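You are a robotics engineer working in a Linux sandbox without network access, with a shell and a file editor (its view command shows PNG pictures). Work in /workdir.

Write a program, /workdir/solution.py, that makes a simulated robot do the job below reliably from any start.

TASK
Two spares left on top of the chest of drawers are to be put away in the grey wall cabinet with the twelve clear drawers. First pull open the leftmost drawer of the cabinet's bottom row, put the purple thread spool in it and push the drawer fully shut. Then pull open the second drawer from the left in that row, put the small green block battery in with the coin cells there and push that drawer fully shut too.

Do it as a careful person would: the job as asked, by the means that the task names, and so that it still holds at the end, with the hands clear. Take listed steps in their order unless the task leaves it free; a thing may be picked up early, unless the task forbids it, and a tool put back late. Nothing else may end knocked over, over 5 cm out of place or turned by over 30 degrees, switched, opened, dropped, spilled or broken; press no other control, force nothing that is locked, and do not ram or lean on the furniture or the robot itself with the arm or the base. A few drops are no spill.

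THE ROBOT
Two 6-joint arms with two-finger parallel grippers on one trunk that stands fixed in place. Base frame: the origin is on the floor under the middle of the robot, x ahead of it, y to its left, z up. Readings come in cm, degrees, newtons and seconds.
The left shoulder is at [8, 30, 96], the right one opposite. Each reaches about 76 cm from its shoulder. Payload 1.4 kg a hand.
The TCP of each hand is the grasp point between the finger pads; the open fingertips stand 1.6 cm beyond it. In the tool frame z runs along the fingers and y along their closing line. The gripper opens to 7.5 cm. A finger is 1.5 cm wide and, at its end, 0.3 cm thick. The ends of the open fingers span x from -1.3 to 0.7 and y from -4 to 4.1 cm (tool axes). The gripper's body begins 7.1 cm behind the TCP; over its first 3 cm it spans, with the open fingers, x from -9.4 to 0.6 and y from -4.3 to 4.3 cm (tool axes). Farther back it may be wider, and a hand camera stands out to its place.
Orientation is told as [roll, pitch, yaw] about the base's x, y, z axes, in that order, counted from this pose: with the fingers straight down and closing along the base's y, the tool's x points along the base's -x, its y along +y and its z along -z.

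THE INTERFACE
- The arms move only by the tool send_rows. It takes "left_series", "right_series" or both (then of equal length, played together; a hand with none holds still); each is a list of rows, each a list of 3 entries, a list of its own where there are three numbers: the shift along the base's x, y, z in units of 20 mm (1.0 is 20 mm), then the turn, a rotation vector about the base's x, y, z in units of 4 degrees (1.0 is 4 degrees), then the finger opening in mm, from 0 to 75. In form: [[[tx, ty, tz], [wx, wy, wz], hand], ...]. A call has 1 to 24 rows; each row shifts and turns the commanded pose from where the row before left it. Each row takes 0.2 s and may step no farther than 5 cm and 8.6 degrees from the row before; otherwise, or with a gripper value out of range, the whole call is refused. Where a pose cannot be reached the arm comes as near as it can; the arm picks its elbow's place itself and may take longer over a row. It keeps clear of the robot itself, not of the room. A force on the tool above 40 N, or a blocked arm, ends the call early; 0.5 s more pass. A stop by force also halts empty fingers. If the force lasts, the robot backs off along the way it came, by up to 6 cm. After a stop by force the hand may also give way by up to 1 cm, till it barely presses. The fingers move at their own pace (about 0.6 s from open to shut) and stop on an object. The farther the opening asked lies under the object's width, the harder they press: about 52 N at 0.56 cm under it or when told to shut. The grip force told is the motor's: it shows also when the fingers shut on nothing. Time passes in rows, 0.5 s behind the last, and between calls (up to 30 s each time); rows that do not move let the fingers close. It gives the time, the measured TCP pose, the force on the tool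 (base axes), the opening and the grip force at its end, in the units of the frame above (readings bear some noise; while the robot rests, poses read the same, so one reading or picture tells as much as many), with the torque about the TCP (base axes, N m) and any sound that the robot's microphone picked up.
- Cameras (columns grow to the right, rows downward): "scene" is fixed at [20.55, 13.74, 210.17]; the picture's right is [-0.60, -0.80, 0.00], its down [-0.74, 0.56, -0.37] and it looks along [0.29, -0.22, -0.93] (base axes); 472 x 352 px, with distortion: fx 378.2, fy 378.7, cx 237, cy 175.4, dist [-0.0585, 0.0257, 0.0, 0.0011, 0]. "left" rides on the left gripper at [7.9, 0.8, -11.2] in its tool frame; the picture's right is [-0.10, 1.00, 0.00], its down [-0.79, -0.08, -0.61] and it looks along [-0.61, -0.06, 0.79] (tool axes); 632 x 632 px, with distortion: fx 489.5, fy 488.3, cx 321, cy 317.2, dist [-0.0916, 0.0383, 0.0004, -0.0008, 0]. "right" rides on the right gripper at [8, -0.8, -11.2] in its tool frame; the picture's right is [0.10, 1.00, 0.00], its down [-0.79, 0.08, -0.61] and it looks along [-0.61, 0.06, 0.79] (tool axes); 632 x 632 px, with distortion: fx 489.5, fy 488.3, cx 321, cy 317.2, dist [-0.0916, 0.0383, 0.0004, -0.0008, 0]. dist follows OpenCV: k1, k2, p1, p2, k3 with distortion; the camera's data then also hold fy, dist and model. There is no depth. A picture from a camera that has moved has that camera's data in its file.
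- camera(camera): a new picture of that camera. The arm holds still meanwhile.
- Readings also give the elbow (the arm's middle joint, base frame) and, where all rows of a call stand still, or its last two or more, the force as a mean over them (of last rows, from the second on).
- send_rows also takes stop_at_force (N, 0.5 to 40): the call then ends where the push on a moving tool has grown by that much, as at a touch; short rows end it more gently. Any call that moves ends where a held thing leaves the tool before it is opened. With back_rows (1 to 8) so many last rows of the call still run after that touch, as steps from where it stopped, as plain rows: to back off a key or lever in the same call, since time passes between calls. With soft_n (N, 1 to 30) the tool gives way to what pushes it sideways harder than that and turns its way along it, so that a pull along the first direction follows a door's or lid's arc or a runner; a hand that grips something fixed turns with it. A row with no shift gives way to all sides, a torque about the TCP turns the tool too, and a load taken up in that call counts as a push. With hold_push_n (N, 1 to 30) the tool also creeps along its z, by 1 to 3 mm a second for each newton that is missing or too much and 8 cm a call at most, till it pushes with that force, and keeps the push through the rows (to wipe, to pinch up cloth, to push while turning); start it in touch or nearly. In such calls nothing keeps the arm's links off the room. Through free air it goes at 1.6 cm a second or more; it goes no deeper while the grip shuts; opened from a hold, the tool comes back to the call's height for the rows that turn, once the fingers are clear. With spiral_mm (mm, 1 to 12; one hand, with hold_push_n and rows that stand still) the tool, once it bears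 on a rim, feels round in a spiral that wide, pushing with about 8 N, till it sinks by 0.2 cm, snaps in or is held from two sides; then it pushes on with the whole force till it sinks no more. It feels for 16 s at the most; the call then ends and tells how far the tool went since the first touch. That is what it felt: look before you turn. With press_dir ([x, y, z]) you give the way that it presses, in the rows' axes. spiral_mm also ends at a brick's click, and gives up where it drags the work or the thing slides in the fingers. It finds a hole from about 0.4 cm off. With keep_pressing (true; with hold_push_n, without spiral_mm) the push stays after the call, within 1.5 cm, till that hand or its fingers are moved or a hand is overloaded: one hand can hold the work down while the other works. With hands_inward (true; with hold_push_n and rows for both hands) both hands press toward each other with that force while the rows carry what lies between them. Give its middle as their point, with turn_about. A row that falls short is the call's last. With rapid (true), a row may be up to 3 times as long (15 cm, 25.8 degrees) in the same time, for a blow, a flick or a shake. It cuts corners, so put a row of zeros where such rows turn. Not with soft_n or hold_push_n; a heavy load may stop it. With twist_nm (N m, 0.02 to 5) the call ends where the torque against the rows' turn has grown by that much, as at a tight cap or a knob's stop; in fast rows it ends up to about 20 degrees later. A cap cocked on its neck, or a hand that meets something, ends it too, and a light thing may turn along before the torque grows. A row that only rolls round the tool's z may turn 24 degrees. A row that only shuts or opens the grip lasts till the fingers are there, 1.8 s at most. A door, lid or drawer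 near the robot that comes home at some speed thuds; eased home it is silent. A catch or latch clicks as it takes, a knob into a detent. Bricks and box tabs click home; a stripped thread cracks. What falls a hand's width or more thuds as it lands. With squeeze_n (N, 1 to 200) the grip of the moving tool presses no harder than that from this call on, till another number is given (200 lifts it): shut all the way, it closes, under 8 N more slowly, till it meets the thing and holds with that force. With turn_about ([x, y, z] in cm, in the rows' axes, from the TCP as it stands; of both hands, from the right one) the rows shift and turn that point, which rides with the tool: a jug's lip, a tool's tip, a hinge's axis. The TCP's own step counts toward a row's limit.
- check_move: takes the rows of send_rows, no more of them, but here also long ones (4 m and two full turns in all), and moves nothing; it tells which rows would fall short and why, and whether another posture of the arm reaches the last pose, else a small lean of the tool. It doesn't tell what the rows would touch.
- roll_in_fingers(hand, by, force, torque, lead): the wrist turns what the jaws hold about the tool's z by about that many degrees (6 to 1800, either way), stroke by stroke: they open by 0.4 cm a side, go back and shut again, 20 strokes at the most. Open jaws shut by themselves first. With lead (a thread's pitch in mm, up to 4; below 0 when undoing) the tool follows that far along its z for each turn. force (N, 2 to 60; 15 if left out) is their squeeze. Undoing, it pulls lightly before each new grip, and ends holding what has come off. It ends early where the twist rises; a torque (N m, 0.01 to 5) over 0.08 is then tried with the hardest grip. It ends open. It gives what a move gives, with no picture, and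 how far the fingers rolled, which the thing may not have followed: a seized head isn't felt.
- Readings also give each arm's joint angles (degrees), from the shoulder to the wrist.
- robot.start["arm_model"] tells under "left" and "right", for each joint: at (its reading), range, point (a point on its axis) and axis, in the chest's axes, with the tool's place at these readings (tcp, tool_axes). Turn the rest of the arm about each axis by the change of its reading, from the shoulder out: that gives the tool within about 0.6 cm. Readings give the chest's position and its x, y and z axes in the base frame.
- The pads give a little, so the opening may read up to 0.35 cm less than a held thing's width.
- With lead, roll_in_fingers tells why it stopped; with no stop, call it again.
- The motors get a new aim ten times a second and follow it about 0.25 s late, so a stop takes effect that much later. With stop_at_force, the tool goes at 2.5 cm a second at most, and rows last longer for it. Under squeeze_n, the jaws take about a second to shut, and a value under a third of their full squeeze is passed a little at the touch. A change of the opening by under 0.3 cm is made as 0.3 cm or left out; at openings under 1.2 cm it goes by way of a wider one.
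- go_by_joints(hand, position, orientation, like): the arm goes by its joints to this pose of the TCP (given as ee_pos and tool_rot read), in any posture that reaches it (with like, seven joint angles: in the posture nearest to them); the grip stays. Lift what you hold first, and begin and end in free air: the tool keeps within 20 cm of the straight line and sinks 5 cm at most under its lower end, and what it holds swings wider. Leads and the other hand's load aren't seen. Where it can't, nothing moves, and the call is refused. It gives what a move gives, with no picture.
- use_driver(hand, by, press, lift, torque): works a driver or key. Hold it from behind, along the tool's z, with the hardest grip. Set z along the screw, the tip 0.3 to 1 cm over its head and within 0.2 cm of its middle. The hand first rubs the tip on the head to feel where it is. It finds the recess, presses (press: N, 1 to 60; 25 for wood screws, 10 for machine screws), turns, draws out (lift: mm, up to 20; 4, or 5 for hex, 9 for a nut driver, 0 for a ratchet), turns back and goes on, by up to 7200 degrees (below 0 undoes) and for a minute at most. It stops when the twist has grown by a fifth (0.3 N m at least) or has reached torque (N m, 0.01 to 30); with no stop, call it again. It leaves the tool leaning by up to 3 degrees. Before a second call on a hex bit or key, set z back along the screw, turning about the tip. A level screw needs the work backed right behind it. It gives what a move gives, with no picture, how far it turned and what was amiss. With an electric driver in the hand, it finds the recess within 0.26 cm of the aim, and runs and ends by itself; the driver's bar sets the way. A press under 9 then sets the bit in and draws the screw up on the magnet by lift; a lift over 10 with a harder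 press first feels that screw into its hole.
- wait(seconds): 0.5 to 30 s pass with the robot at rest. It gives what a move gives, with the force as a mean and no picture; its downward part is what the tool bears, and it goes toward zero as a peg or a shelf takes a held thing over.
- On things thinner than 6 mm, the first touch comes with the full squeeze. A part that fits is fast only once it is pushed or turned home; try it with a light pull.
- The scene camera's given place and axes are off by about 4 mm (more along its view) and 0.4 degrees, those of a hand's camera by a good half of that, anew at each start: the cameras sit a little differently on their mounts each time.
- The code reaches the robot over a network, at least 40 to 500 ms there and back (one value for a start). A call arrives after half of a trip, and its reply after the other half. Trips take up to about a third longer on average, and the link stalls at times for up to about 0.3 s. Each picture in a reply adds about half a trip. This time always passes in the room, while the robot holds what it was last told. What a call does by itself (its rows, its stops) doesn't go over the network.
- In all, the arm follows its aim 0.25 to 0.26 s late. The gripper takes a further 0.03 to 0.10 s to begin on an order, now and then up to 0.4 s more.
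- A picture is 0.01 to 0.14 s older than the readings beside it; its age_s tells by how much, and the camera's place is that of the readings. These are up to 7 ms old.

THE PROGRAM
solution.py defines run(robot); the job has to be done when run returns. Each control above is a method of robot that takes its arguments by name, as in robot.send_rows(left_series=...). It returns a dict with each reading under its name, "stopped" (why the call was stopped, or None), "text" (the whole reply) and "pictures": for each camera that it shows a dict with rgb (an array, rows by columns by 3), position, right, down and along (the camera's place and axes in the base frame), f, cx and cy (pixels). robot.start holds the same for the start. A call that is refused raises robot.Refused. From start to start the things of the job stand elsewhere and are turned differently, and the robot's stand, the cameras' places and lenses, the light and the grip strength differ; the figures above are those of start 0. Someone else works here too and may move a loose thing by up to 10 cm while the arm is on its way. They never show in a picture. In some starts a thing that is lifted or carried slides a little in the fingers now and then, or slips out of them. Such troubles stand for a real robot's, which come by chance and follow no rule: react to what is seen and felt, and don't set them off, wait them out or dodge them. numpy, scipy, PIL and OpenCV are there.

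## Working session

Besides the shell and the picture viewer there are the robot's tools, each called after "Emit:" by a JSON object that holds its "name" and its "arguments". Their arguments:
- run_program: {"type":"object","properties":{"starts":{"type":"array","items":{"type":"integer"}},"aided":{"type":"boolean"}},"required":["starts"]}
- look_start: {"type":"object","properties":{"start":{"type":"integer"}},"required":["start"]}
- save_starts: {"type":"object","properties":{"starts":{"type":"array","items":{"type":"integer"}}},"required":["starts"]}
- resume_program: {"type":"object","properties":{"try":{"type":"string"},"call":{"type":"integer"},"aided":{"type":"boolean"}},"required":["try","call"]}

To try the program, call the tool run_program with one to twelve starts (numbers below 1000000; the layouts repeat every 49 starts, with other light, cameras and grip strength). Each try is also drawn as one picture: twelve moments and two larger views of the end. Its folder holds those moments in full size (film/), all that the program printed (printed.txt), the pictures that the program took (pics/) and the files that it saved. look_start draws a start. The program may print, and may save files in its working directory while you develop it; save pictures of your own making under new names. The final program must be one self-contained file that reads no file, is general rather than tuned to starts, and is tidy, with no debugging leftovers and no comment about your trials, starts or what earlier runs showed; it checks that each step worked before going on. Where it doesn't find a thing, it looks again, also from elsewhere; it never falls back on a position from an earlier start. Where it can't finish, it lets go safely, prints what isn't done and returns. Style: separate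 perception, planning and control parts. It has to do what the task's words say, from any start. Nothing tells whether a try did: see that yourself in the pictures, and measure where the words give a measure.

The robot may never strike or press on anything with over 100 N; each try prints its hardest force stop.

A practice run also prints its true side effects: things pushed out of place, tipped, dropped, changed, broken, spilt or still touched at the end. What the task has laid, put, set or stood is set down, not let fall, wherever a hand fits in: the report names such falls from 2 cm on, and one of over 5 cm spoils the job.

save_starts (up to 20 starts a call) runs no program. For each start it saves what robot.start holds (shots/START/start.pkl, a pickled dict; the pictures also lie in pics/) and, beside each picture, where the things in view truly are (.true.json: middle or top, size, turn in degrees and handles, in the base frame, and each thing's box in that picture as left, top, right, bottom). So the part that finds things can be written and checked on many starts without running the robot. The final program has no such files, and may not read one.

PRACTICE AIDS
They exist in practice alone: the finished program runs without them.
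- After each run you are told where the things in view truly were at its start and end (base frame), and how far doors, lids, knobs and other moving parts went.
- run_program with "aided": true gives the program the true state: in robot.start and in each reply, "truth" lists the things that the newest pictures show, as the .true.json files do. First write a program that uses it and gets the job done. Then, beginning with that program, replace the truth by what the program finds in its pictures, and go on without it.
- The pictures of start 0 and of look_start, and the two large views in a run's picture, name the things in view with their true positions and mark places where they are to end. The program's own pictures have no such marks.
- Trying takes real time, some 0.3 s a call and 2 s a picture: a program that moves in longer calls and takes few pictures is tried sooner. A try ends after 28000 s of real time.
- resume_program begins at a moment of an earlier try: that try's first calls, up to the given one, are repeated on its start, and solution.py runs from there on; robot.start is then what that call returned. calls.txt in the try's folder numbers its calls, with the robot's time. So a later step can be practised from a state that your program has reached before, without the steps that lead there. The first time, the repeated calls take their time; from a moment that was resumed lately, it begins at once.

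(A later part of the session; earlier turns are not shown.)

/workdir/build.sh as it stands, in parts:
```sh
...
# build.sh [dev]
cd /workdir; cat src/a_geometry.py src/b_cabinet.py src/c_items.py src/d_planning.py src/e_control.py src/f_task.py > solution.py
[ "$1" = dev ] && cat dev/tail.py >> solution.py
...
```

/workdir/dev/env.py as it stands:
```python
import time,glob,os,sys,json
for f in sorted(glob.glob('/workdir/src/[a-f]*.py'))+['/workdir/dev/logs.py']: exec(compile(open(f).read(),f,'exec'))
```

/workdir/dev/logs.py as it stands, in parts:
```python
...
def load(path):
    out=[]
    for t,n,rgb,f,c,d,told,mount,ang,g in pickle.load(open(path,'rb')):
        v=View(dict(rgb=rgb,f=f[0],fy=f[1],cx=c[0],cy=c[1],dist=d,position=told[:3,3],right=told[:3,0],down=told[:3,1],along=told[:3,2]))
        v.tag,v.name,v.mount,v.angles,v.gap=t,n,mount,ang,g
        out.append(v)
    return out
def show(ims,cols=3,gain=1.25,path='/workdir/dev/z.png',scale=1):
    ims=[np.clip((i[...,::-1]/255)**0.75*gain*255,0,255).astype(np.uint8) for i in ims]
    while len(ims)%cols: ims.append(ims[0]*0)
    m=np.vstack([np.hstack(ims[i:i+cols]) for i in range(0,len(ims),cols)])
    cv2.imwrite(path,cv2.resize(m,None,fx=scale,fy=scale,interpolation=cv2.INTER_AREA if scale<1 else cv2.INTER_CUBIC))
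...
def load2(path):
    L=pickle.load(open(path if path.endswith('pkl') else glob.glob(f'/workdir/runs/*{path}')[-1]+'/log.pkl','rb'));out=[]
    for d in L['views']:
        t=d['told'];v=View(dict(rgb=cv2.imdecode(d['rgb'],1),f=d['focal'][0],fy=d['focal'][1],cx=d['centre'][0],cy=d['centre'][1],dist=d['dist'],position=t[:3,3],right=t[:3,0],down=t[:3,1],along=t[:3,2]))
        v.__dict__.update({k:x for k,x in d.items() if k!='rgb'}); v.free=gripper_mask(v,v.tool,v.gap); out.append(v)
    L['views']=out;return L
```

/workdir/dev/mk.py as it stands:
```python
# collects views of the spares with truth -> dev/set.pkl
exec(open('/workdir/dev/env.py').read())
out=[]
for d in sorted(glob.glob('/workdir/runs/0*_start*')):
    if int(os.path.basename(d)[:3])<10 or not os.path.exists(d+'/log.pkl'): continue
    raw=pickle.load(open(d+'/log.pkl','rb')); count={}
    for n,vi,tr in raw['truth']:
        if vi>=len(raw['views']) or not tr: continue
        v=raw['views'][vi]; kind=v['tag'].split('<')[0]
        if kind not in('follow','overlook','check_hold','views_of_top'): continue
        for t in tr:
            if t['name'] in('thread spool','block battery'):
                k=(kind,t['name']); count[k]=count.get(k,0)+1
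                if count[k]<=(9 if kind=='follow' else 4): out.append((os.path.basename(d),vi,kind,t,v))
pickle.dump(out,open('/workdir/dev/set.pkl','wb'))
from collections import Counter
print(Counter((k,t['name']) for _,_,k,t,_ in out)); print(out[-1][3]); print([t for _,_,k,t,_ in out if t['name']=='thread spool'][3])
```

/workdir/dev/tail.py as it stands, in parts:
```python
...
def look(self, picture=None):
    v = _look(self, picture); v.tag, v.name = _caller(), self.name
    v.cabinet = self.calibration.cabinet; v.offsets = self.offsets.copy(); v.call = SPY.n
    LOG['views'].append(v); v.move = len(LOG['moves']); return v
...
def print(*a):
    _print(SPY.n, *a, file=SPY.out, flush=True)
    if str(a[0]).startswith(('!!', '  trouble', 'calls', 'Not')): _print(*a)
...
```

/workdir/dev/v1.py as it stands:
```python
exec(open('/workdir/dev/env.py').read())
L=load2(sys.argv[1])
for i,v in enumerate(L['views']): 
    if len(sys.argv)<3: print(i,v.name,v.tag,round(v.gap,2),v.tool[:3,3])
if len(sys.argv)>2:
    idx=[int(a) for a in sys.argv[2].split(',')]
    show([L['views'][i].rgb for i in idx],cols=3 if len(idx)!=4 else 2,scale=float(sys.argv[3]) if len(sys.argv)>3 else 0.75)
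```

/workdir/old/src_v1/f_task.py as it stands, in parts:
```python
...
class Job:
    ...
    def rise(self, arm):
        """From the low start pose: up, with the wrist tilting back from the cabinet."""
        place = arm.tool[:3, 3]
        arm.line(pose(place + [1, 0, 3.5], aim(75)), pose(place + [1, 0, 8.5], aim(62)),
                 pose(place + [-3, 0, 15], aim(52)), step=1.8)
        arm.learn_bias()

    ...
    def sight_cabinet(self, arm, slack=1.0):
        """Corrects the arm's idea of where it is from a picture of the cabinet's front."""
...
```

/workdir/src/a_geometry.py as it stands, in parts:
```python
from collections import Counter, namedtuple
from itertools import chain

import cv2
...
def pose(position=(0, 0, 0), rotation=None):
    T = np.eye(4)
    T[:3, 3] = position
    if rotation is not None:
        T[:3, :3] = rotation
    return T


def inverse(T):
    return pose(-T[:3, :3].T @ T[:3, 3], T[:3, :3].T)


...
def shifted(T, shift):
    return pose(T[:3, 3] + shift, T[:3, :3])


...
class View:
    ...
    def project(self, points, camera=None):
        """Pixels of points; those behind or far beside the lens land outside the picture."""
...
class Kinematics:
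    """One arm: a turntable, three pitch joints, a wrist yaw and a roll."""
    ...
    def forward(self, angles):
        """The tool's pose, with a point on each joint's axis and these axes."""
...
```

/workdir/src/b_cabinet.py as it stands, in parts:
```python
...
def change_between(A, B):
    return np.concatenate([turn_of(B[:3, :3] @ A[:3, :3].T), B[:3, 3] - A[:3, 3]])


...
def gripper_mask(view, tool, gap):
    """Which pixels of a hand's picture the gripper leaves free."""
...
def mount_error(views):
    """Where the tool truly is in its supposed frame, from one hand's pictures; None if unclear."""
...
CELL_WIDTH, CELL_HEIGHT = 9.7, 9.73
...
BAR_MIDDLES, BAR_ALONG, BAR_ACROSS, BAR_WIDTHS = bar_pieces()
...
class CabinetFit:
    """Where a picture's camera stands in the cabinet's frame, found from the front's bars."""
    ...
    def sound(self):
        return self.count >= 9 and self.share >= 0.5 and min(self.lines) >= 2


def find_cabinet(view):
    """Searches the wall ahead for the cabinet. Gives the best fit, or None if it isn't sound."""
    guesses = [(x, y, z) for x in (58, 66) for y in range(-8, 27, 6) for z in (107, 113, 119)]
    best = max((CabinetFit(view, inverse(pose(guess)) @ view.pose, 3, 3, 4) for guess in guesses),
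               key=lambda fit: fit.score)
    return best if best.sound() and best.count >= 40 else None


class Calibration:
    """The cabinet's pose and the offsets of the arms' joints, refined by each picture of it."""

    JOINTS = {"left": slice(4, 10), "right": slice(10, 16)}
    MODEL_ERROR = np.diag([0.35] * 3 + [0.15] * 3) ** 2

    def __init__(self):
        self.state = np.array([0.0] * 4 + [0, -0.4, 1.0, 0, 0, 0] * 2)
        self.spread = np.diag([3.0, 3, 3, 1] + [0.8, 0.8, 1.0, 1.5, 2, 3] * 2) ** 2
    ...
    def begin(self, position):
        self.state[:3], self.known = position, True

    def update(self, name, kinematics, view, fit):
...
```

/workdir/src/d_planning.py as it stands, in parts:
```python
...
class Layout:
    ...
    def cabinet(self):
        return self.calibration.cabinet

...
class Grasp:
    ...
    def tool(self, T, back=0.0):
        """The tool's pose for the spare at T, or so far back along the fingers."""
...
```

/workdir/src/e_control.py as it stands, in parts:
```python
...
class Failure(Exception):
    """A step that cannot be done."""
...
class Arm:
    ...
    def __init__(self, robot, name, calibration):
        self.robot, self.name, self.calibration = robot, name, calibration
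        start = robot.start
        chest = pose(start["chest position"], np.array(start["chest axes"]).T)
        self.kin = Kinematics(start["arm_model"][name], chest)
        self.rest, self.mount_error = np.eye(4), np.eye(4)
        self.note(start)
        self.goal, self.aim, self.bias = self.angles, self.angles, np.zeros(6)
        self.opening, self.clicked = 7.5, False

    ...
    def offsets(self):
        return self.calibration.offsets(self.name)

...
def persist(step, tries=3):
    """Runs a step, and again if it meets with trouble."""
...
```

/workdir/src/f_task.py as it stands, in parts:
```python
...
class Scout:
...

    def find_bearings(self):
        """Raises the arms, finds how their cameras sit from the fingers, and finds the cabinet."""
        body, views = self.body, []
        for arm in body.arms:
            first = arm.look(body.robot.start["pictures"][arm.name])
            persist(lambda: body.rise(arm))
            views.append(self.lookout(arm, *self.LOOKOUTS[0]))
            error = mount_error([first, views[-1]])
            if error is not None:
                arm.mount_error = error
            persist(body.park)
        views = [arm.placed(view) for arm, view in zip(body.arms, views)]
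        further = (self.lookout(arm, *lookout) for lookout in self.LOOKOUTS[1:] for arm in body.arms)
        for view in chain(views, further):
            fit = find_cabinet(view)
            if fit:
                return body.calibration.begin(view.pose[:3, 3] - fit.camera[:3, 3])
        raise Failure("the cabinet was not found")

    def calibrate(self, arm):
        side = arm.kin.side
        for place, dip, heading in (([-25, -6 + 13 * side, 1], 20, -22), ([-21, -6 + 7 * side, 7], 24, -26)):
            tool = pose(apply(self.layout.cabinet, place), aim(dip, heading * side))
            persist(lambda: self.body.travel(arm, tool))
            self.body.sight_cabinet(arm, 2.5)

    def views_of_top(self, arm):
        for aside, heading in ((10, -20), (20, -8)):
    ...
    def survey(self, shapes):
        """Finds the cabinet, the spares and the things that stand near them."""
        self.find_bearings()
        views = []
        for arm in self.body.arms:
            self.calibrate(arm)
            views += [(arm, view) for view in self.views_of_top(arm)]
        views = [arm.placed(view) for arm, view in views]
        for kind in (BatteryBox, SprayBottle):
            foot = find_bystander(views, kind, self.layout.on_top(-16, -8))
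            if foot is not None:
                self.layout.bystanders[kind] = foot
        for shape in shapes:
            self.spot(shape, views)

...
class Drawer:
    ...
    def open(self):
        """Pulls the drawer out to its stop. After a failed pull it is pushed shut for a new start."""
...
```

```bash
cd /workdir && cp -r src old/src_v3
cat > dev/sm.py <<'E'
# summary of runs: python dev/sm.py 014
exec(open('/workdir/dev/env.py').read())
import re
for pat in sys.argv[1:]:
  for d in sorted(glob.glob(f'/workdir/runs/{pat}*')):
    if not os.path.exists(d+'/log.pkl'): continue
    L=pickle.load(open(d+'/log.pkl','rb')); txt=open(d+'/detail.txt').read(); V=L['views']
    falls=[]
    for n,vi,tr in L['truth']:
        if tr and vi<len(V) and V[vi]['tag'].startswith('put_in') and not V[vi-1]['tag'].startswith('put_in'):
            falls+=[f"{t['foot_top_z'][0]-114.2:.1f}/t{t.get('tilt',0)}" for t in tr if t['name'] in('thread spool','block battery') and 'foot_top_z' in t and t['centre'][0]<V[vi]['cabinet'][0,3]]
    g=re.findall(r'grasp (\w)\w+ (\d+) (-?\d+) (\w)',txt); fo=[float(x) for x in re.findall(r'follow ([\d.]+)',txt)]; ho=[float(x) for x in re.findall(r'hold [\d.]+ ([\d.]+)',txt)]
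    print(os.path.basename(d),[''.join((a,b,'@',c,'' if e=='T' else 'L')) for a,b,c,e in g],'pred',re.findall(r'release ([\d.]+)',txt),'true',falls,'follow',min(fo,default=0),'hold',min(ho,default=0),'arr',re.findall(r'arrived (\d+)',txt),'shut',re.findall(r'shut (\S+ \w)',txt),'F',round(max(np.linalg.norm(m['force']) for m in L['moves'])))
E
python dev/sm.py 012 014 | tr -d "'"
```

```text
012_start0 [l25@-18, r44@66] pred [4.08, 2.13] true [4.0/t6, -28.2/t0, 2.1/t23] follow 0.51 hold 0.79 arr [] shut [0.11 T, 0.14 T] F 15
012_start13 [r25@36, r25@-20] pred [3.78, 2.08] true [3.9/t5, -28.2/t0, 1.9/t3] follow 0.51 hold 0.73 arr [] shut [0.08 T, 0.22 T] F 15
012_start4 [r25@57, r25@10] pred [3.81, 0.56] true [4.1/t1, -28.2/t0, 0.8/t7] follow 0.59 hold 0.84 arr [] shut [-0.01 T, 0.08 T] F 14
012_start6 [l25@-18, l25@-67] pred [4.17, 4.29] true [3.8/t6, -28.2/t0, 4.1/t20] follow 0.6 hold 0.21 arr [] shut [0.18 T, 0.11 T] F 14
014_start1 [l25@-11, r44@51] pred [3.9, 2.06] true [3.7/t6, -28.2/t0, 2.0/t23] follow 0.74 hold 0.84 arr [334, 278] shut [0.27 T, 0.07 T] F 14
014_start3 [r25@22, l25@-9, r25@18] pred [4.31, 1.37] true [4.2/t6, -28.2/t0, 1.1/t13] follow 0.38 hold 0.65 arr [493, 452] shut [0.14 T, -0.02 T] F 14
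014_start35 [l25@-5, r36@48] pred [3.25, 2.34] true [3.3/t1, -28.2/t0, 2.2/t17] follow 0.78 hold 0.9 arr [558, 249] shut [0.28 T, 0.36 T] F 14
014_start5 [l25@-19, l25@-42] pred [3.98, 3.55] true [3.6/t3, -28.2/t0, 3.4/t16] follow 0.79 hold 0.33 arr [706, 342] shut [0.07 T, 0.03 T] F 15
014_start7 [l25@-21, r25@-1] pred [4.19, 1.77] true [4.1/t7, -28.2/t0, 1.6/t5] follow 0.85 hold 0.84 arr [453, 366] shut [0.2 T, 0.08 T] F 14
```

Emit:
{"name": "run_program", "arguments": {"starts": [8,9,10,12,15,16], "aided": true}}

```text
start 8: the program ran to its end; ended at 215 s after 135 calls; force stops 0; side effects: none; picture: runs/015_start8/film.png
truly, at the start (base frame, cm): bottom left parts cabinet drawer middle [72.3, 11.6, 117.0], slid to 0.0 (shut 0.0, open 12.5); thread spool middle [52.7, 27.3, 88.1], turned -151.0 degrees; bottom second parts cabinet drawer middle [72.3, 1.9, 117.0], slid to 0.0 (shut 0.0, open 12.5); block battery middle [38.9, 8.7, 88.4], turned 141.0 degrees; steel parts dish middle [53.8, -33.6, 88.1], turned -90.0 degrees; used battery box middle [45.8, -12.6, 90.0], turned -84.0 degrees; flux remover bottle middle [60.8, 22.0, 97.2], turned -70.0 degrees; top chest drawer middle [51.4, -3.0, 69.1], slid to 0.0 (shut 0.0, open 34.3); water bottle middle [65.8, 5.0, 96.6], turned -90.0 degrees; lid middle [65.8, 5.0, 107.0], turned -90.0 degrees; bottom right parts cabinet drawer middle [72.3, -17.5, 117.0], slid to 0.0 (shut 0.0, open 12.5)
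truly, at the end (base frame, cm): bottom left parts cabinet drawer middle [72.3, 11.6, 117.0], slid to -0.0 (shut 0.0, open 12.5); thread spool middle [68.2, 11.6, 116.3], turned -148.0 degrees; bottom second parts cabinet drawer middle [72.3, 1.9, 117.0], slid to 0.02 (shut 0.0, open 12.5); block battery middle [76.9, 0.3, 115.3], turned -125.0 degrees; used battery box middle [45.8, -12.6, 90.0], turned -84.0 degrees; steel parts dish middle [53.8, -33.6, 88.1], turned -90.0 degrees; flux remover bottle middle [60.8, 22.0, 97.2], turned -70.0 degrees
truly, parts that move: bottom left parts cabinet drawer slides from 0 (shut) to 125 (open) mm: 0 at the start, 0 to 124.8 on the way, -0 at the end; bottom second parts cabinet drawer slides from 0 (shut) to 125 (open) mm: 0 at the start, 0 to 124.8 on the way, 0.2 at the end; top chest drawer slides from 0 (shut) to 343 (open) mm: 0 at the start, 0 to 0 on the way, 0 at the end; bottom right parts cabinet drawer slides from 0 (shut) to 125 (open) mm: 0 at the start, 0 to 0 on the way, 0 at the end; bottom third parts cabinet drawer slides from 0 (shut) to 125 (open) mm: 0 at the start, 0 to 0 on the way, 0 at the end; middle right parts cabinet drawer slides from 0 (shut) to 125 (open) mm: 0 at the start, 0 to 0 on the way, 0 at the end; flux remover bottle trigger turns from 0 (shut) to 20 (open) degrees: -0 at the start, -0 to -0 on the way, -0 at the end; middle left parts cabinet drawer slides from 0 (shut) to 125 (open) mm: 0 at the start, 0 to 0 on the way, 0 at the end
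calls 135 robot time 215.1 cpu 12.5

start 9: the program ran to its end; ended at 637 s after 311 calls; force stops 0; side effects: none; picture: runs/015_start9/film.png
truly, at the start (base frame, cm): bottom left parts cabinet drawer middle [72.3, 1.6, 117.0], slid to 0.0 (shut 0.0, open 12.5); thread spool middle [45.7, 19.4, 88.1], turned -87.0 degrees; bottom second parts cabinet drawer middle [72.3, -8.1, 117.0], slid to 0.0 (shut 0.0, open 12.5); block battery middle [46.7, -4.5, 88.4], turned -26.0 degrees; steel parts dish middle [49.1, -40.0, 88.1], turned -90.0 degrees; used battery box middle [41.1, -19.0, 90.0], turned -84.0 degrees; flux remover bottle middle [60.8, 12.0, 97.2], turned -70.0 degrees; flux remover bottle trigger middle [59.8, 14.9, 104.0], turned to -0.0 degrees (shut 0.0, open 20.0); top chest drawer middle [51.4, -13.0, 69.1], slid to 0.0 (shut 0.0, open 34.3); water bottle middle [65.8, -5.0, 96.6], turned -90.0 degrees
truly, at the end (base frame, cm): bottom left parts cabinet drawer middle [72.3, 1.6, 117.0], slid to -0.0 (shut 0.0, open 12.5); thread spool middle [70.4, 3.5, 115.6], turned 84.0 degrees; bottom second parts cabinet drawer middle [72.3, -8.1, 117.0], slid to 0.0 (shut 0.0, open 12.5); block battery middle [41.1, -0.8, 88.4], turned -54.0 degrees; bottom second parts cabinet drawer inside top [72.4, -8.1, 114.2], turned -90.0 degrees; used battery box middle [41.1, -19.0, 90.0], turned -84.0 degrees; flux remover bottle trigger middle [59.8, 14.9, 104.0], turned to -0.0 degrees (shut 0.0, open 20.0); steel parts dish middle [49.1, -40.0, 88.1], turned -90.0 degrees; flux remover bottle middle [60.8, 12.0, 97.2], turned -70.0 degrees; socket block switch middle [44.5, 55.5, 78.8], slid to 0.0 (shut 0.0, open 1.2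)
truly, parts that move: bottom left parts cabinet drawer slides from 0 (shut) to 125 (open) mm: 0 at the start, 0 to 124.8 on the way, -0 at the end; bottom second parts cabinet drawer slides from 0 (shut) to 125 (open) mm: 0 at the start, 0 to 0 on the way, 0 at the end; flux remover bottle trigger turns from 0 (shut) to 20 (open) degrees: -0 at the start, -0 to -0 on the way, -0 at the end; top chest drawer slides from 0 (shut) to 343 (open) mm: 0 at the start, 0 to 0 on the way, 0 at the end; bottom right parts cabinet drawer slides from 0 (shut) to 125 (open) mm: 0 at the start, 0 to 0 on the way, 0 at the end; middle left parts cabinet drawer slides from 0 (shut) to 125 (open) mm: 0 at the start, 0 to 0 on the way, 0 at the end; bottom third parts cabinet drawer slides from 0 (shut) to 125 (open) mm: 0 at the start, 0 to 0 on the way, 0 at the end; middle second parts cabinet drawer slides from 0 (shut) to 125 (open) mm: 0 at the start, 0 to 122.3 on the way, -0 at the end
  trouble: the block battery could not be lowered far enough
  trouble: the block battery is not where it was seen
  trouble: the block battery is not where it was seen
  trouble: the block battery is not where it was seen
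  trouble: the block battery is not where it was seen
  trouble: the block battery is not where it was seen
  trouble: the block battery is not where it was seen
  trouble: the block battery is not where it was seen
  trouble: the block battery is not where it was seen
  trouble: the block battery is not where it was seen
  trouble: the block battery is not where it was seen
  trouble: the block battery is not where it was seen
  trouble: the block battery is not where it was seen
  trouble: the block battery is not where it was seen
  trouble: the block battery is not where it was seen
Not done: putting the block battery into the second bottom drawer, because the block battery is not where it was seen.
!! call 300 ['stopped in row 17 (right hand): the arm was blocked; the commanded pose is now the measured one']
calls 311 robot time 637.2 cpu 64.5

start 10: the program ran to its end; ended at 236 s after 142 calls; force stops 0; side effects: none; picture: runs/015_start10/film.png
truly, at the start (base frame, cm): bottom left parts cabinet drawer middle [72.3, 1.6, 117.0], slid to 0.0 (shut 0.0, open 12.5); thread spool middle [40.9, 4.1, 88.1], turned 103.0 degrees; bottom second parts cabinet drawer middle [72.3, -8.1, 117.0], slid to 0.0 (shut 0.0, open 12.5); block battery middle [45.3, -3.5, 88.4], turned 56.0 degrees; steel parts dish middle [48.9, -40.0, 88.1], turned -90.0 degrees; used battery box middle [40.8, -19.0, 90.0], turned -84.0 degrees; flux remover bottle middle [60.8, 12.0, 97.2], turned -70.0 degrees; flux remover bottle trigger middle [59.8, 14.9, 104.0], turned to -0.0 degrees (shut 0.0, open 20.0); top chest drawer middle [51.4, -13.0, 69.1], slid to 0.0 (shut 0.0, open 34.3); water bottle middle [65.8, -5.0, 96.6], turned -90.0 degrees
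truly, at the end (base frame, cm): bottom left parts cabinet drawer middle [72.3, 1.6, 117.0], slid to -0.0 (shut 0.0, open 12.5); thread spool middle [71.8, 0.7, 115.6], turned 72.0 degrees; bottom left parts cabinet drawer inside top [72.5, 1.6, 114.2], turned -90.0 degrees; bottom second parts cabinet drawer middle [72.3, -8.1, 117.0], slid to -0.0 (shut 0.0, open 12.5); block battery middle [70.6, -9.0, 115.0], turned 147.0 degrees; bottom second parts cabinet drawer inside top [72.5, -8.1, 114.2], turned -90.0 degrees; used battery box middle [40.8, -19.0, 90.0], turned -84.0 degrees; steel parts dish middle [48.9, -40.0, 88.1], turned -90.0 degrees; flux remover bottle trigger middle [59.8, 14.9, 104.0], turned to -0.0 degrees (shut 0.0, open 20.0); flux remover bottle middle [60.8, 12.0, 97.2], turned -70.0 degrees
truly, parts that move: bottom left parts cabinet drawer slides from 0 (shut) to 125 (open) mm: 0 at the start, 0 to 124.8 on the way, -0 at the end; bottom second parts cabinet drawer slides from 0 (shut) to 125 (open) mm: 0 at the start, 0 to 124.8 on the way, -0 at the end; flux remover bottle trigger turns from 0 (shut) to 20 (open) degrees: -0 at the start, -0 to -0 on the way, -0 at the end; top chest drawer slides from 0 (shut) to 343 (open) mm: 0 at the start, 0 to 0 on the way, 0 at the end; bottom right parts cabinet drawer slides from 0 (shut) to 125 (open) mm: 0 at the start, 0 to 0 on the way, 0 at the end; bottom third parts cabinet drawer slides from 0 (shut) to 125 (open) mm: 0 at the start, 0 to 0 on the way, 0 at the end; middle left parts cabinet drawer slides from 0 (shut) to 125 (open) mm: 0 at the start, 0 to 0 on the way, 0 at the end; middle third parts cabinet drawer slides from 0 (shut) to 125 (open) mm: 0 at the start, 0 to 0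 on the way, 0 at the end
calls 142 robot time 236.2 cpu 13.7

start 12: the program ran to its end; ended at 253 s after 150 calls; force stops 0; side effects: none; picture: runs/015_start12/film.png
truly, at the start (base frame, cm): bottom left parts cabinet drawer middle [67.3, 1.6, 117.0], slid to 0.0 (shut 0.0, open 12.5); thread spool middle [45.8, -1.1, 88.1], turned -36.0 degrees; bottom second parts cabinet drawer middle [67.3, -8.1, 117.0], slid to 0.0 (shut 0.0, open 12.5); block battery middle [40.7, -5.1, 88.4], turned 52.0 degrees; steel parts dish middle [44.5, -40.0, 88.1], turned -90.0 degrees; used battery box middle [36.5, -19.0, 90.0], turned -84.0 degrees; flux remover bottle middle [55.8, 12.0, 97.2], turned -70.0 degrees; measuring jug middle [58.0, 57.0, 82.2], turned 30.0 degrees; top chest drawer middle [46.4, -13.0, 69.1], slid to 0.0 (shut 0.0, open 34.3); ultrasonic bath lid middle [14.8, 61.0, 85.1], turned to -0.0 degrees (shut 0.0, open 105.0); water bottle middle [60.8, -5.0, 96.6], turned -90.0 degrees; ultrasonic bath middle [13.0, 61.0, 79.8], turned -90.0 degrees; mug middle [56.0, 69.0, 79.7], turned -40.0 degrees; lid middle [60.8, -5.0, 107.0], turned -90.0 degrees
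truly, at the end (base frame, cm): bottom left parts cabinet drawer middle [67.3, 1.6, 117.0], slid to -0.0 (shut 0.0, open 12.5); thread spool middle [63.6, 1.3, 115.6], turned 36.0 degrees; bottom left parts cabinet drawer inside top [67.5, 1.6, 114.2], turned -90.0 degrees; bottom second parts cabinet drawer middle [67.3, -8.1, 117.0], slid to -0.0 (shut 0.0, open 12.5); block battery middle [63.3, -8.4, 115.0], turned 179.0 degrees; bottom second parts cabinet drawer inside top [67.5, -8.1, 114.2], turned -90.0 degrees; used battery box middle [36.5, -19.0, 90.0], turned -84.0 degrees; steel parts dish middle [44.5, -40.0, 88.1], turned -90.0 degrees; flux remover bottle middle [55.8, 12.0, 97.2], turned -70.0 degrees; ultrasonic bath lid middle [14.8, 61.0, 85.1], turned to -0.0 degrees (shut 0.0, open 105.0); bottom right parts cabinet drawer middle [67.3, -27.5, 117.0], slid to 0.0 (shut 0.0, open 12.5); sensor cover middle [67.5, -17.9, 114.3], turned 0.0 degrees; lid middle [60.8, -5.0, 107.0], turned -90.0 degrees; bottom third parts cabinet drawer middle [67.3, -17.8, 117.0], slid to 0.0 (shut 0.0, open 12.5); ultrasonic bath middle [13.0, 61.0, 79.8], turned -90.0 degrees
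truly, parts that move: bottom left parts cabinet drawer slides from 0 (shut) to 125 (open) mm: 0 at the start, 0 to 124.8 on the way, -0 at the end; bottom second parts cabinet drawer slides from 0 (shut) to 125 (open) mm: 0 at the start, 0 to 124.8 on the way, -0 at the end; top chest drawer slides from 0 (shut) to 343 (open) mm: 0 at the start, 0 to 0 on the way, 0 at the end; ultrasonic bath lid turns from 0 (shut) to 105 (open) degrees: -0 at the start, -0 to -0 on the way, -0 at the end; flux remover bottle trigger turns from 0 (shut) to 20 (open) degrees: -0 at the start, -0 to -0 on the way, -0 at the end; bottom right parts cabinet drawer slides from 0 (shut) to 125 (open) mm: 0 at the start, 0 to 0 on the way, 0 at the end; bottom third parts cabinet drawer slides from 0 (shut) to 125 (open) mm: 0 at the start, 0 to 0 on the way, 0 at the end; middle right parts cabinet drawer slides from 0 (shut) to 125 (open) mm: 0 at the start, 0 to 0 on the way, 0 at the end
calls 150 robot time 253.1 cpu 13.5

start 15: the program ran to its end; ended at 722 s after 397 calls; force stops 0; side effects: none; picture: runs/015_start15/film.png
truly, at the start (base frame, cm): bottom left parts cabinet drawer middle [72.3, 11.6, 117.0], slid to 0.0 (shut 0.0, open 12.5); thread spool middle [48.9, 19.7, 88.1], turned -7.0 degrees; bottom second parts cabinet drawer middle [72.3, 1.9, 117.0], slid to 0.0 (shut 0.0, open 12.5); block battery middle [38.9, 7.7, 88.4], turned 12.0 degrees; steel parts dish middle [57.0, -30.0, 88.1], turned -90.0 degrees; used battery box middle [49.0, -9.0, 90.0], turned -84.0 degrees; flux remover bottle middle [60.8, 22.0, 97.2], turned -70.0 degrees; top chest drawer middle [51.4, -3.0, 69.1], slid to 0.0 (shut 0.0, open 34.3); water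 bottle middle [65.8, 5.0, 96.6], turned -90.0 degrees; socket block switch middle [44.5, 65.5, 78.8], slid to 0.0 (shut 0.0, open 1.2); lid middle [65.8, 5.0, 107.0], turned -90.0 degrees; measuring jug middle [63.0, 67.0, 82.2], turned 30.0 degrees; bottom right parts cabinet drawer middle [72.3, -17.5, 117.0], slid to 0.0 (shut 0.0, open 12.5)
truly, at the end (base frame, cm): bottom left parts cabinet drawer middle [72.3, 11.6, 117.0], slid to -0.0 (shut 0.0, open 12.5); thread spool middle [67.9, 11.8, 116.3], turned 7.0 degrees; bottom second parts cabinet drawer middle [72.3, 1.9, 117.0], slid to 0.04 (shut 0.0, open 12.5); block battery middle [69.5, 0.2, 115.5], turned -157.0 degrees; steel parts dish middle [57.0, -30.0, 88.1], turned -90.0 degrees; used battery box middle [49.0, -9.0, 90.0], turned -84.0 degrees; flux remover bottle middle [60.8, 22.0, 97.2], turned -70.0 degrees
truly, parts that move: bottom left parts cabinet drawer slides from 0 (shut) to 125 (open) mm: 0 at the start, 0 to 124.8 on the way, -0 at the end; bottom second parts cabinet drawer slides from 0 (shut) to 125 (open) mm: 0 at the start, 0 to 124.8 on the way, 0.4 at the end; top chest drawer slides from 0 (shut) to 343 (open) mm: 0 at the start, 0 to 0 on the way, 0 at the end; socket block switch slides from 0 (shut) to 12 (open) mm: 0 at the start, 0 to 0 on the way, 0 at the end; bottom right parts cabinet drawer slides from 0 (shut) to 125 (open) mm: 0 at the start, 0 to 0 on the way, 0 at the end; bottom third parts cabinet drawer slides from 0 (shut) to 125 (open) mm: 0 at the start, 0 to 0 on the way, 0 at the end; middle right parts cabinet drawer slides from 0 (shut) to 125 (open) mm: 0 at the start, 0 to 0 on the way, 0 at the end; flux remover bottle trigger turns from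 0 (shut) to 20 (open) degrees: -0 at the start, -0 to -0 on the way, -0 at the end
!! arrived 0
  trouble: no hand can get at the block battery
  trouble: the block battery is not where it was seen
  trouble: no hand can get at the block battery
  trouble: no hand can get at the block battery
  trouble: the block battery is not where it was seen
  trouble: the block battery is not where it was seen
  trouble: the block battery is not where it was seen
  trouble: the block battery is not where it was seen
Not done: putting the block battery into the second bottom drawer, because the block battery is seen neither on the top nor in the drawer.
calls 397 robot time 721.8 cpu 43.1

start 16: the program ran to its end; ended at 249 s after 135 calls; force stops 0; side effects: none; picture: runs/015_start16/film.png
truly, at the start (base frame, cm): bottom left parts cabinet drawer middle [72.3, 6.5, 117.0], slid to 0.0 (shut 0.0, open 12.5); thread spool middle [48.0, 23.3, 88.1], turned -51.0 degrees; bottom second parts cabinet drawer middle [72.3, -3.2, 117.0], slid to 0.0 (shut 0.0, open 12.5); block battery middle [41.1, 1.9, 88.4], turned -11.0 degrees; steel parts dish middle [57.2, -35.0, 88.1], turned -90.0 degrees; used battery box middle [49.2, -14.0, 90.0], turned -84.0 degrees; flux remover bottle middle [60.8, 17.0, 97.2], turned -70.0 degrees; top chest drawer middle [51.4, -8.0, 69.1], slid to 0.0 (shut 0.0, open 34.3); socket block switch middle [44.5, 60.5, 78.8], slid to 0.0 (shut 0.0, open 1.2); measuring jug middle [63.0, 62.0, 82.2], turned 30.0 degrees; water bottle middle [65.8, 0.0, 96.6], turned -90.0 degrees; ultrasonic bath lid middle [19.8, 66.0, 85.1], turned to -0.0 degrees (shut 0.0, open 105.0); bath start button middle [12.0, 60.4, 79.6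], slid to -0.0 (shut 0.0, open 0.2); ultrasonic bath cord middle [33.7, 70.0, 76.6]; ultrasonic bath middle [18.0, 66.0, 79.8], turned -90.0 degrees; lid middle [65.8, 0.0, 107.0], turned -90.0 degrees
truly, at the end (base frame, cm): bottom left parts cabinet drawer middle [72.3, 6.5, 117.0], slid to -0.0 (shut 0.0, open 12.5); thread spool middle [76.1, 6.7, 116.3], turned -54.0 degrees; bottom left parts cabinet drawer inside top [72.5, 6.5, 114.2], turned -90.0 degrees; bottom second parts cabinet drawer middle [72.3, -3.2, 117.0], slid to -0.0 (shut 0.0, open 12.5); block battery middle [70.9, -4.0, 115.5], turned -173.0 degrees; bottom second parts cabinet drawer inside top [72.5, -3.2, 114.2], turned -90.0 degrees; used battery box middle [49.2, -14.0, 90.0], turned -84.0 degrees; steel parts dish middle [57.2, -35.0, 88.1], turned -90.0 degrees; flux remover bottle middle [60.8, 17.0, 97.2], turned -70.0 degrees; ultrasonic bath lid middle [19.8, 66.0, 85.1], turned to -0.0 degrees (shut 0.0, open 105.0); bath start button middle [12.0, 60.4, 79.6], slid to -0.0 (shut 0.0, open 0.2)
truly, parts that move: bottom left parts cabinet drawer slides from 0 (shut) to 125 (open) mm: 0 at the start, 0 to 124.8 on the way, -0 at the end; bottom second parts cabinet drawer slides from 0 (shut) to 125 (open) mm: 0 at the start, 0 to 123.7 on the way, -0 at the end; top chest drawer slides from 0 (shut) to 343 (open) mm: 0 at the start, 0 to 0 on the way, 0 at the end; socket block switch slides from 0 (shut) to 12 (open) mm: 0 at the start, 0 to 0 on the way, 0 at the end; ultrasonic bath lid turns from 0 (shut) to 105 (open) degrees: -0 at the start, -0 to -0 on the way, -0 at the end; bath start button slides from 0 (shut) to 2 (open) mm: -0 at the start, -0 to -0 on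 the way, -0 at the end; bottom right parts cabinet drawer slides from 0 (shut) to 125 (open) mm: 0 at the start, 0 to 0 on the way, 0 at the end; flux remover bottle trigger turns from 0 (shut) to 20 (open) degrees: -0 at the start, -0 to -0 on the way, -0 at the end
calls 135 robot time 248.8 cpu 12.0
```

```bash
cd /workdir && cat > dev/c1.py <<'E'
exec(open('/workdir/dev/env.py').read())
L=load2(sys.argv[1]); a,b=int(sys.argv[2]),int(sys.argv[3])
for i,v in list(enumerate(L['views']))[a:b]:
    if v.tag.startswith('sight'):
        big='calibrate' in v.tag; s=2.5 if big else 1
        f=CabinetFit(v,inverse(v.cabinet)@v.pose,1.5*s,.7*s,1+s)
        print(i,v.name[0],v.tag.split('<')[1][:9],v.cabinet[:3,3],v.offsets.round(1),f.sound(),f.count,round(f.share,2),f.lines,change_between(v.pose,v.cabinet@f.camera).round(1))
E
python dev/c1.py 015_start9 0 42
```

```text
4 l calibrate [ 64.81   5.7  113.42] [ 0.  -0.4  1.   0.   0.   0. ] True 46 0.96 (4, 3) [ 4.   0.2 -2.8  0.4  0.3  0.1]
5 l calibrate [ 64.5    6.34 112.95] [ 0.2 -0.1  1.4  0.9 -0.9 -3.9] True 46 0.9 (4, 3) [ 0.1  0.1  0.1  0.   0.1 -0.1]
8 r calibrate [ 64.47   6.25 113.01] [ 0.  -0.4  1.   0.   0.   0. ] True 18 0.55 (3, 2) [-0.  -1.1  2.  -2.  -1.3 -3.7]
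9 r calibrate [ 65.19   8.77 114.21] [ 0.3 -1.7  3.9 -0.7 -3.5 -1.7] True 25 0.93 (3, 3) [ 2.8 -4.8 -1.7 -0.1  2.  -5.8]
12 l take_tab [ 65.57  10.96 116.28] [-3.7 -0.4 -4.7  6.4 -0.6 -4.2] True 20 1.0 (3, 3) [ 1.1  0.8 -0.7  0.5  0.8  0.5]
13 l take_tab [ 65.71  10.86 116.05] [-4.7 -0.4 -4.4  6.3 -2.4 -4.8] True 14 1.08 (3, 3) [ 0.   0.  -0.4  0.  -0.3 -0. ]
14 l front [ 65.68  10.96 115.97] [-4.8 -0.5 -4.3  6.4 -2.5 -4.8] True 51 0.86 (4, 4) [ 0.3  0.1  0.1  0.2 -0.8  0.3]
21 l put_in [ 65.88  10.91 115.52] [-4.9 -0.2 -3.7  5.5 -2.8 -4.9] True 52 0.9 (5, 3) [-0.   0.5  0.1  0.3 -0.6  0.3]
23 l put_in [ 65.97  10.94 115.14] [-5.  -0.  -3.1  4.9 -2.8 -4.9] True 28 0.82 (4, 3) [ 0.2 -0.  -0.4  0.3 -0.1  0.1]
27 l front [ 65.9   11.13 114.81] [-5.  -0.3 -2.1  4.2 -2.7 -4.8] True 50 0.88 (4, 4) [ 0.3 -0.2  0.3  0.1 -0.2  0. ]
29 l push [ 65.91  11.12 114.79] [-5.  -0.3 -2.1  4.2 -2.7 -4.8] True 54 0.98 (5, 4) [ 0.1  0.   0.   0.   0.1 -0.1]
30 l press_hom [ 65.9   11.14 114.79] [-5.  -0.3 -2.   4.2 -2.7 -4.8] True 9 0.75 (2, 2) [-0.3  0.5 -0.1  0.1 -0.5  0.1]
31 r take_tab [ 65.78  11.25 114.77] [ 2.9  0.4  6.3 -6.4 -2.4 -0.2] True 13 0.76 (3, 2) [ 0.1  1.2  1.4  0.1  0.1 -1.5]
32 r take_tab [ 65.96  11.9  114.88] [ 3.5  1.7  6.3 -7.5 -2.3  0.1] True 10 0.67 (2, 3) [ 0.3 -1.5  1.6 -0.2 -0.1 -0.8]
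33 r front [ 66.15  12.64 115.03] [ 4.   2.7  6.3 -9.  -2.5  0.1] True 39 0.87 (4, 3) [ 1.  -3.  -1.5 -0.4  0.1 -1.8]
```

```bash
cd /workdir && cat > dev/c2.py <<'E'
exec(open('/workdir/dev/env.py').read())
L=load2(sys.argv[1]); ims=[]
for i in map(int,sys.argv[2].split(',')):
    v=L['views'][i]; im=v.rgb.copy()
    if v.tag.startswith('sight'):
        s=2.5 if 'calibrate' in v.tag else 1
        f=CabinetFit(v,inverse(v.cabinet)@v.pose,1.5*s,.7*s,1+s)
        for p in v.project(BAR_MIDDLES,inverse(v.cabinet)@v.pose): cv2.circle(im,tuple(np.rint(p).astype(int).tolist()),4,(0,0,255),-1)
        for p in v.project(BAR_MIDDLES,f.camera): cv2.circle(im,tuple(np.rint(p).astype(int).tolist()),4,(255,0,0),-1)
    ims.append(im)
show(ims,cols=3,scale=0.65,gain=1.0)
E
python dev/c2.py 015_start9 3,8,9; python -c "
import pickle,numpy as np
L=pickle.load(open('runs/015_start9/log.pkl','rb'))
for i in (0,3,4,8): v=L['views'][i]; print(i,v['tag'][:20],v['name'],np.round((np.linalg.inv(v['told_mount'])@v['mount'])[:3,3],2))"
```

```text
0 find_bearings<survey left [ 0.  0. -0.]
3 lookout<find_bearing right [ 0.1   0.14 -0.15]
4 sight_cabinet<calibr left [ 0.01  0.14 -0.04]
8 sight_cabinet<calibr right [ 0.1   0.14 -0.16]
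```

View /workdir/dev/z.png

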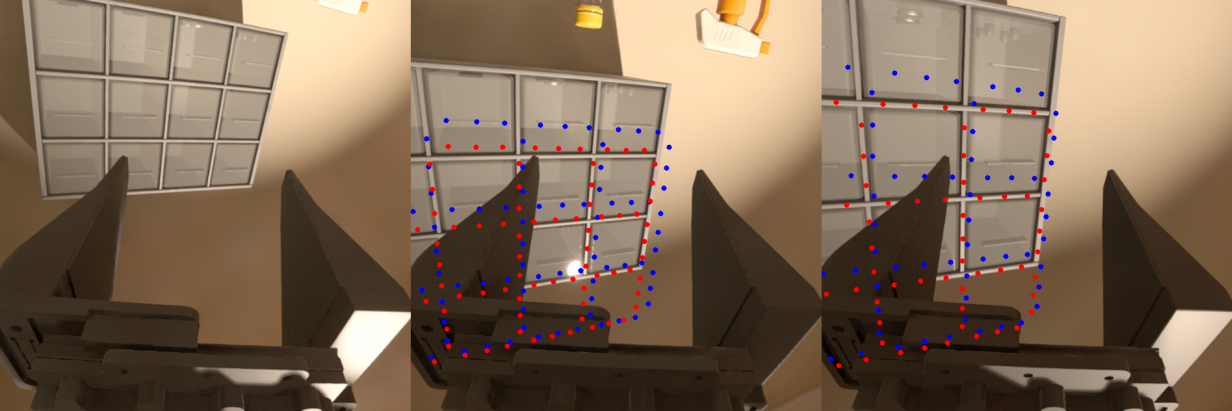

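```bash
cd /workdir && cat > dev/c3.py <<'E'
exec(open('/workdir/dev/env.py').read())
exec(os.environ.get('PATCH',''))
from multiprocessing import Pool
def one(d):
    L=load2(d+'/log.pkl'); V=L['views']; start=L['start']
    chest=pose(start["chest position"],np.array(start["chest axes"]).T); K={n:Kinematics(start['arm_model'][n],chest) for n in('left','right')}
    mounts={n:[v for v in V if v.name==n][-1] for n in K}; C=Calibration(); out=os.path.basename(d)[:3]+d.split('start')[-1].rjust(3)
    def placed(v):
        m=mounts[v.name]; v.mount=m.mount@inverse(m.told_mount)@v.told_mount
        v.tool=K[v.name].forward(v.angles+C.offsets(v.name))[0]; v.pose=v.tool@v.mount; v.free=gripper_mask(v,v.tool,v.gap); return v
    for v in V:
        if v.tag.startswith('lookout'):
            f=find_cabinet(placed(v))
            if not f: out+=' NONE'; continue
            if not C.known: C.begin(v.pose[:3,3]-f.camera[:3,3])
            ch=change_between(v.pose,C.cabinet@f.camera); out+=f' |{v.name[0]} n{f.count} {f.share:.2f} {np.linalg.norm(ch[:3]):.1f}d'
            C.update(v.name,K[v.name],v,f)
    worst=[]
    for v in V:
        if v.tag.startswith('sight') and ('calibrate' in v.tag or 'take_tab' in v.tag and 'start9' not in d):
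            s=2.0 if 'calibrate' in v.tag else 1
            f=CabinetFit(placed(v),inverse(C.cabinet)@v.pose,1.5*s,.7*s,1+s)
            if not f.sound(): worst.append('X'); continue
            hit=lambda cam:cam[:3,3]-cam[:3,2]*cam[0,3]/cam[0,2]
            worst.append(f'{np.linalg.norm(hit(f.camera)-hit(inverse(C.cabinet)@v.pose)):.1f}'); C.update(v.name,K[v.name],v,f)
    return out+' | '+' '.join(worst)+f' {C.cabinet[:3,3].round(1)}'
with Pool(2) as p: print('\n'.join(p.map(one,[d for pat in sys.argv[1:] for d in sorted(glob.glob(f'/workdir/runs/{pat}*'))])))
E
python dev/c3.py 012 013_start2 013_start14 013_start33 014 015
```

```text
012  0 |l n71 0.91 3.8d |r n76 1.00 1.6d | 1.2 0.4 1.2 0.6 0.4 0.5 0.4 0.2 [ 65.2   6.5 113.6]
012 13 |l n61 0.78 1.8d |r n66 0.97 2.8d | 1.0 0.4 1.2 0.6 0.8 0.2 0.3 0.1 [ 65.6   1.5 113.6]
012  4 |l n62 0.87 1.5d |r n68 1.00 3.1d | 1.0 0.3 0.8 0.5 0.6 0.4 0.3 0.1 [ 60.4   1.9 113.7]
012  6 |l n66 0.87 3.0d |r n75 1.00 1.3d | 1.0 0.4 1.1 0.6 0.4 0.4 0.5 0.2 [ 64.7   5.7 113.7]
013  2 |l n65 0.96 4.1d |r n71 1.00 5.4d | 1.2 0.3 1.1 0.7 0.7 0.6 0.2 0.3 [ 65.5   3.3 113.5]
013 14 |l n64 0.86 2.0d |r n70 1.00 3.7d | 1.2 0.4 0.9 0.5 0.5 0.3 0.2 0.2 [ 60.6   1.8 113.6]
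013 33 |l n63 0.89 3.3d |r n73 1.01 5.0d | 1.2 0.5 1.0 0.5 0.4 0.4 0.3 0.2 [ 61.2   1.5 113.6]
014  1 |l n63 0.90 3.6d |r n71 0.99 5.3d | 0.8 0.4 1.1 0.5 0.2 0.6 0.9 0.1 [ 64.1   6.4 113.7]
014  3 |l n75 0.89 4.3d |r n77 1.01 0.9d | 1.1 0.4 1.5 0.8 0.3 0.6 1.1 0.1 [ 65.7   5.2 113.6]
014 35 |l n68 0.91 2.3d |r n76 0.99 3.7d | 0.9 0.3 1.0 0.6 0.6 0.4 0.3 0.2 [ 60.3  11.7 113.5]
014  5 |l n75 0.94 3.1d |r n78 1.00 1.5d | 1.0 0.4 1.2 0.4 0.4 0.3 0.5 0.1 [ 65.5  10.9 113.7]
014  7 |l n72 0.89 3.7d |r n75 1.00 2.1d | 1.2 0.3 1.2 0.6 0.4 0.5 0.8 0.1 [ 65.2   4.9 113.7]
015 10 |l n63 0.90 4.1d |r n71 0.99 2.2d | 1.2 0.4 1.3 0.6 0.2 0.6 0.5 0.2 [ 63.9   6.4 113.8]
015 12 |l n69 0.92 1.4d |r n76 0.99 4.5d | 0.9 0.4 1.2 0.4 0.7 0.3 0.2 0.1 [ 60.4   7.  113.5]
015 15 |l n79 0.98 2.4d |r n78 1.00 2.1d | 0.9 0.4 1.1 0.3 0.8 0.3 0.3 0.4 [ 65.6  16.2 113.6]
015 16 |l n72 0.96 3.5d |r n80 1.00 1.8d | 0.7 0.3 1.5 0.5 0.3 0.4 0.6 0.3 [ 65.1  12.  113.6]
015  8 |l n83 0.95 5.4d |r n79 1.01 2.3d | 1.2 0.5 1.1 0.4 0.8 0.4 0.4 0.4 [ 66.5  15.  113.6]
015  9 |l n62 0.82 3.7d |r n80 1.00 8.1d | 1.5 0.6 1.9 0.9 [ 66.    8.4 113.6]
```

```bash
cd /workdir && python - <<'E'
def sub(path, old, new):
    s=open(path).read(); assert s.count(old)==1,(path,old,s.count(old)); open(path,'w').write(s.replace(old,new))
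b='src/b_cabinet.py'; f='src/f_task.py'
s=open(b).read(); i=s.index('def find_cabinet'); j=s.index('class Calibration')
s=s[:i]+'''def find_cabinet(view):
    """Searches the wall ahead for the cabinet. Gives the best fit, or None if it isn't sound.
    The cells look alike, so the best fit also has to beat those that are a cell off."""
    best_of = lambda cameras: max((CabinetFit(view, camera, 3, 3, 4) for camera in cameras), key=lambda fit: fit.score)
    best = best_of(shifted(view.pose, [-x, -y, -z]) for x in (58, 66) for y in range(-8, 27, 6) for z in (107, 113, 119))
    best = best_of(shifted(best.camera, [0, j * CELL_WIDTH, k * CELL_HEIGHT]) for j in (0, -1, 1) for k in (0, -1, 1))
    return best if best.sound() and best.count >= 40 else None


'''+s[j:]
open(b,'w').write(s)
s=open(f).read(); i=s.index('    def find_bearings'); j=s.index('    def calibrate')
s=s[:i]+'''    def find_bearings(self, arm):
        """Raises an arm, finds how its camera sits from its fingers, and finds the cabinet with it."""
        calibration = self.body.calibration
        first = arm.look(self.body.robot.start["pictures"][arm.name])
        persist(lambda: self.body.rise(arm))
        for lookout in self.LOOKOUTS:
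            view = self.lookout(arm, *lookout)
            error = mount_error([first, view])
            if error is not None:
                arm.mount_error = error @ arm.mount_error
                first, view = arm.placed(first), arm.placed(view)
            fit = find_cabinet(view)
            if fit:
                if not calibration.known:
                    calibration.begin(view.pose[:3, 3] - fit.camera[:3, 3])
                calibration.update(arm.name, arm.kin, view, fit)
                return persist(self.body.park)
        raise Failure("the cabinet was not found")

'''+s[j:]
open(f,'w').write(s)
sub(f,"        self.find_bearings()\n","        for arm in self.body.arms:\n            self.find_bearings(arm)\n")
sub(f,'''            self.body.sight_cabinet(arm, 2.5)

    def views''','''            self.body.sight_cabinet(arm, 2.0)

    def views''')
sub('src/a_geometry.py','from itertools import chain\n','')
E
python dev/c3.py 015_start9 012_start13; grep -n -A6 "grasp" runs/015_start15/detail.txt | sed -n 8,24p; grep -B8 -A3 "arrived 0" runs/015_start15/detail.txt; python dev/v1.py 015_start15 | grep -n "front\|put_in" | cut -c1-70; cat > dev/p3.py <<'E'
exec(open('/workdir/dev/env.py').read())
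L=load2(sys.argv[1]); V=[v for v in L['views'] if v.tag.startswith('front')]
b,a=L['peeks'][1][:2]
m=cv2.resize(np.vstack([np.clip(128+600*x[::-1,::-1],0,255) for x in (b,a)]).astype(np.uint8),(632,632))
show([V[2].rgb,V[3].rgb,np.dstack([m]*3)],scale=0.65,gain=1.0)
E
python dev/p3.py 015_start15
```

```text
015  9 |l n62 0.82 3.8d |r n80 1.00 8.1d | 1.5 0.5 1.9 0.9 [ 66.    8.4 113.5]
012 13 |l n63 0.81 1.8d |r n66 0.97 2.8d | 1.0 0.4 1.2 0.6 0.9 0.1 0.3 0.2 [ 65.6   1.5 113.6]
--
17:104 grasp left 25 7 True 4.2 4.6
18-106   follow 0.93 [39.32  7.12 88.07]
19-108   follow 0.94 [39.38  7.33 88.12]
20-110   follow 0.91 [39.3   7.36 88.17]
21-110   error [-0.05  0.    0.  ]
22-113   hold 1.66 0.93 [2.24 0.13 1.31] [-0.16  0.   -0.38 -0.08  0.13 -0.03]
23-117   hold 1.66 0.91 [2.23 0.08 1.31] [ 0.88 -0.01  0.07 -0.02 -0.05 -0.  ]
--
29:178 grasp right 60 8 False inf* 15.3
30-181   follow 0.01 [ 46.72 -21.71  87.05]
31-183   trouble: the block battery is not where it was seen
32-208   trouble: no hand can get at the block battery
33-232   trouble: no hand can get at the block battery
34:256 grasp right 80 6 False inf* 15.1
35-259   follow 0.01 [ 45.62 -22.3   86.46]
36-261   trouble: the block battery is not where it was seen
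108   follow 0.94 [39.38  7.33 88.12]
110   follow 0.91 [39.3   7.36 88.17]
110   error [-0.05  0.    0.  ]
113   hold 1.66 0.93 [2.24 0.13 1.31] [-0.16  0.   -0.38 -0.08  0.13 -0.03]
117   hold 1.66 0.91 [2.23 0.08 1.31] [ 0.88 -0.01  0.07 -0.02 -0.05 -0.  ]
120   hold 1.66 0.59 [2.28 0.08 1.23] [ 0.85 -0.    0.02  0.05  0.   -0.08]
120   release 3.02 11.0 -8
123   lack [ 0.11 -0.41  0.01  0.07  0.04  0.1 ] [-5.   3.3 -4. ]
130 !! arrived 0
152   trouble: no hand can get at the block battery
178 grasp right 60 8 False inf* 15.3
181   follow 0.01 [ 46.72 -21.71  87.05]
15:14 left sight_cabinet<front<persist<stow 0.0 [ 45.51  11.38 120.98]
16:15 left front<persist<stow<carried_out 0.0 [ 45.37  11.08 120.93]
24:23 left sight_cabinet<put_in<stow<carried_out 2.69 [ 46.    11.05 1
25:24 left check_hold<put_in<stow<carried_out 2.69 [ 46.    11.01 128.
26:25 left sight_cabinet<put_in<stow<carried_out 2.69 [ 54.23  11.17 1
27:26 left check_hold<put_in<stow<carried_out 2.69 [ 54.2   10.9  128.
28:27 left put_in<stow<carried_out<put_away 2.69 [ 54.73  11.14 122.73
29:28 left put_in<stow<carried_out<put_away 3.57 [ 54.81  11.05 122.48
30:29 left sight_cabinet<front<stow<carried_out 0.0 [ 45.66  11.39 121
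31:30 left front<stow<carried_out<put_away 0.0 [ 45.59  11.22 121.23]
36:35 left sight_cabinet<front<persist<stow 0.0 [ 45.43   1.72 121.1 ]
37:36 left front<persist<stow<carried_out 0.0 [ 45.33   1.66 121.13]
43:42 left sight_cabinet<put_in<stow<carried_out 1.66 [ 45.83   3.31 1
44:43 left check_hold<put_in<stow<carried_out 1.66 [ 45.71   3.16 128.
45:44 left sight_cabinet<put_in<stow<carried_out 1.66 [ 58.05   1.35 1
46:45 left check_hold<put_in<stow<carried_out 1.66 [ 58.09   1.26 128.
47:46 left put_in<stow<carried_out<put_away 1.66 [ 58.6    1.22 122.22
48:47 left put_in<stow<carried_out<put_away 2.54 [ 58.55   1.2  122.16
49:48 left sight_cabinet<front<stow<carried_out 0.0 [ 45.34   1.39 121
50:49 left front<stow<carried_out<put_away 0.0 [ 45.36   1.52 121.51]
```

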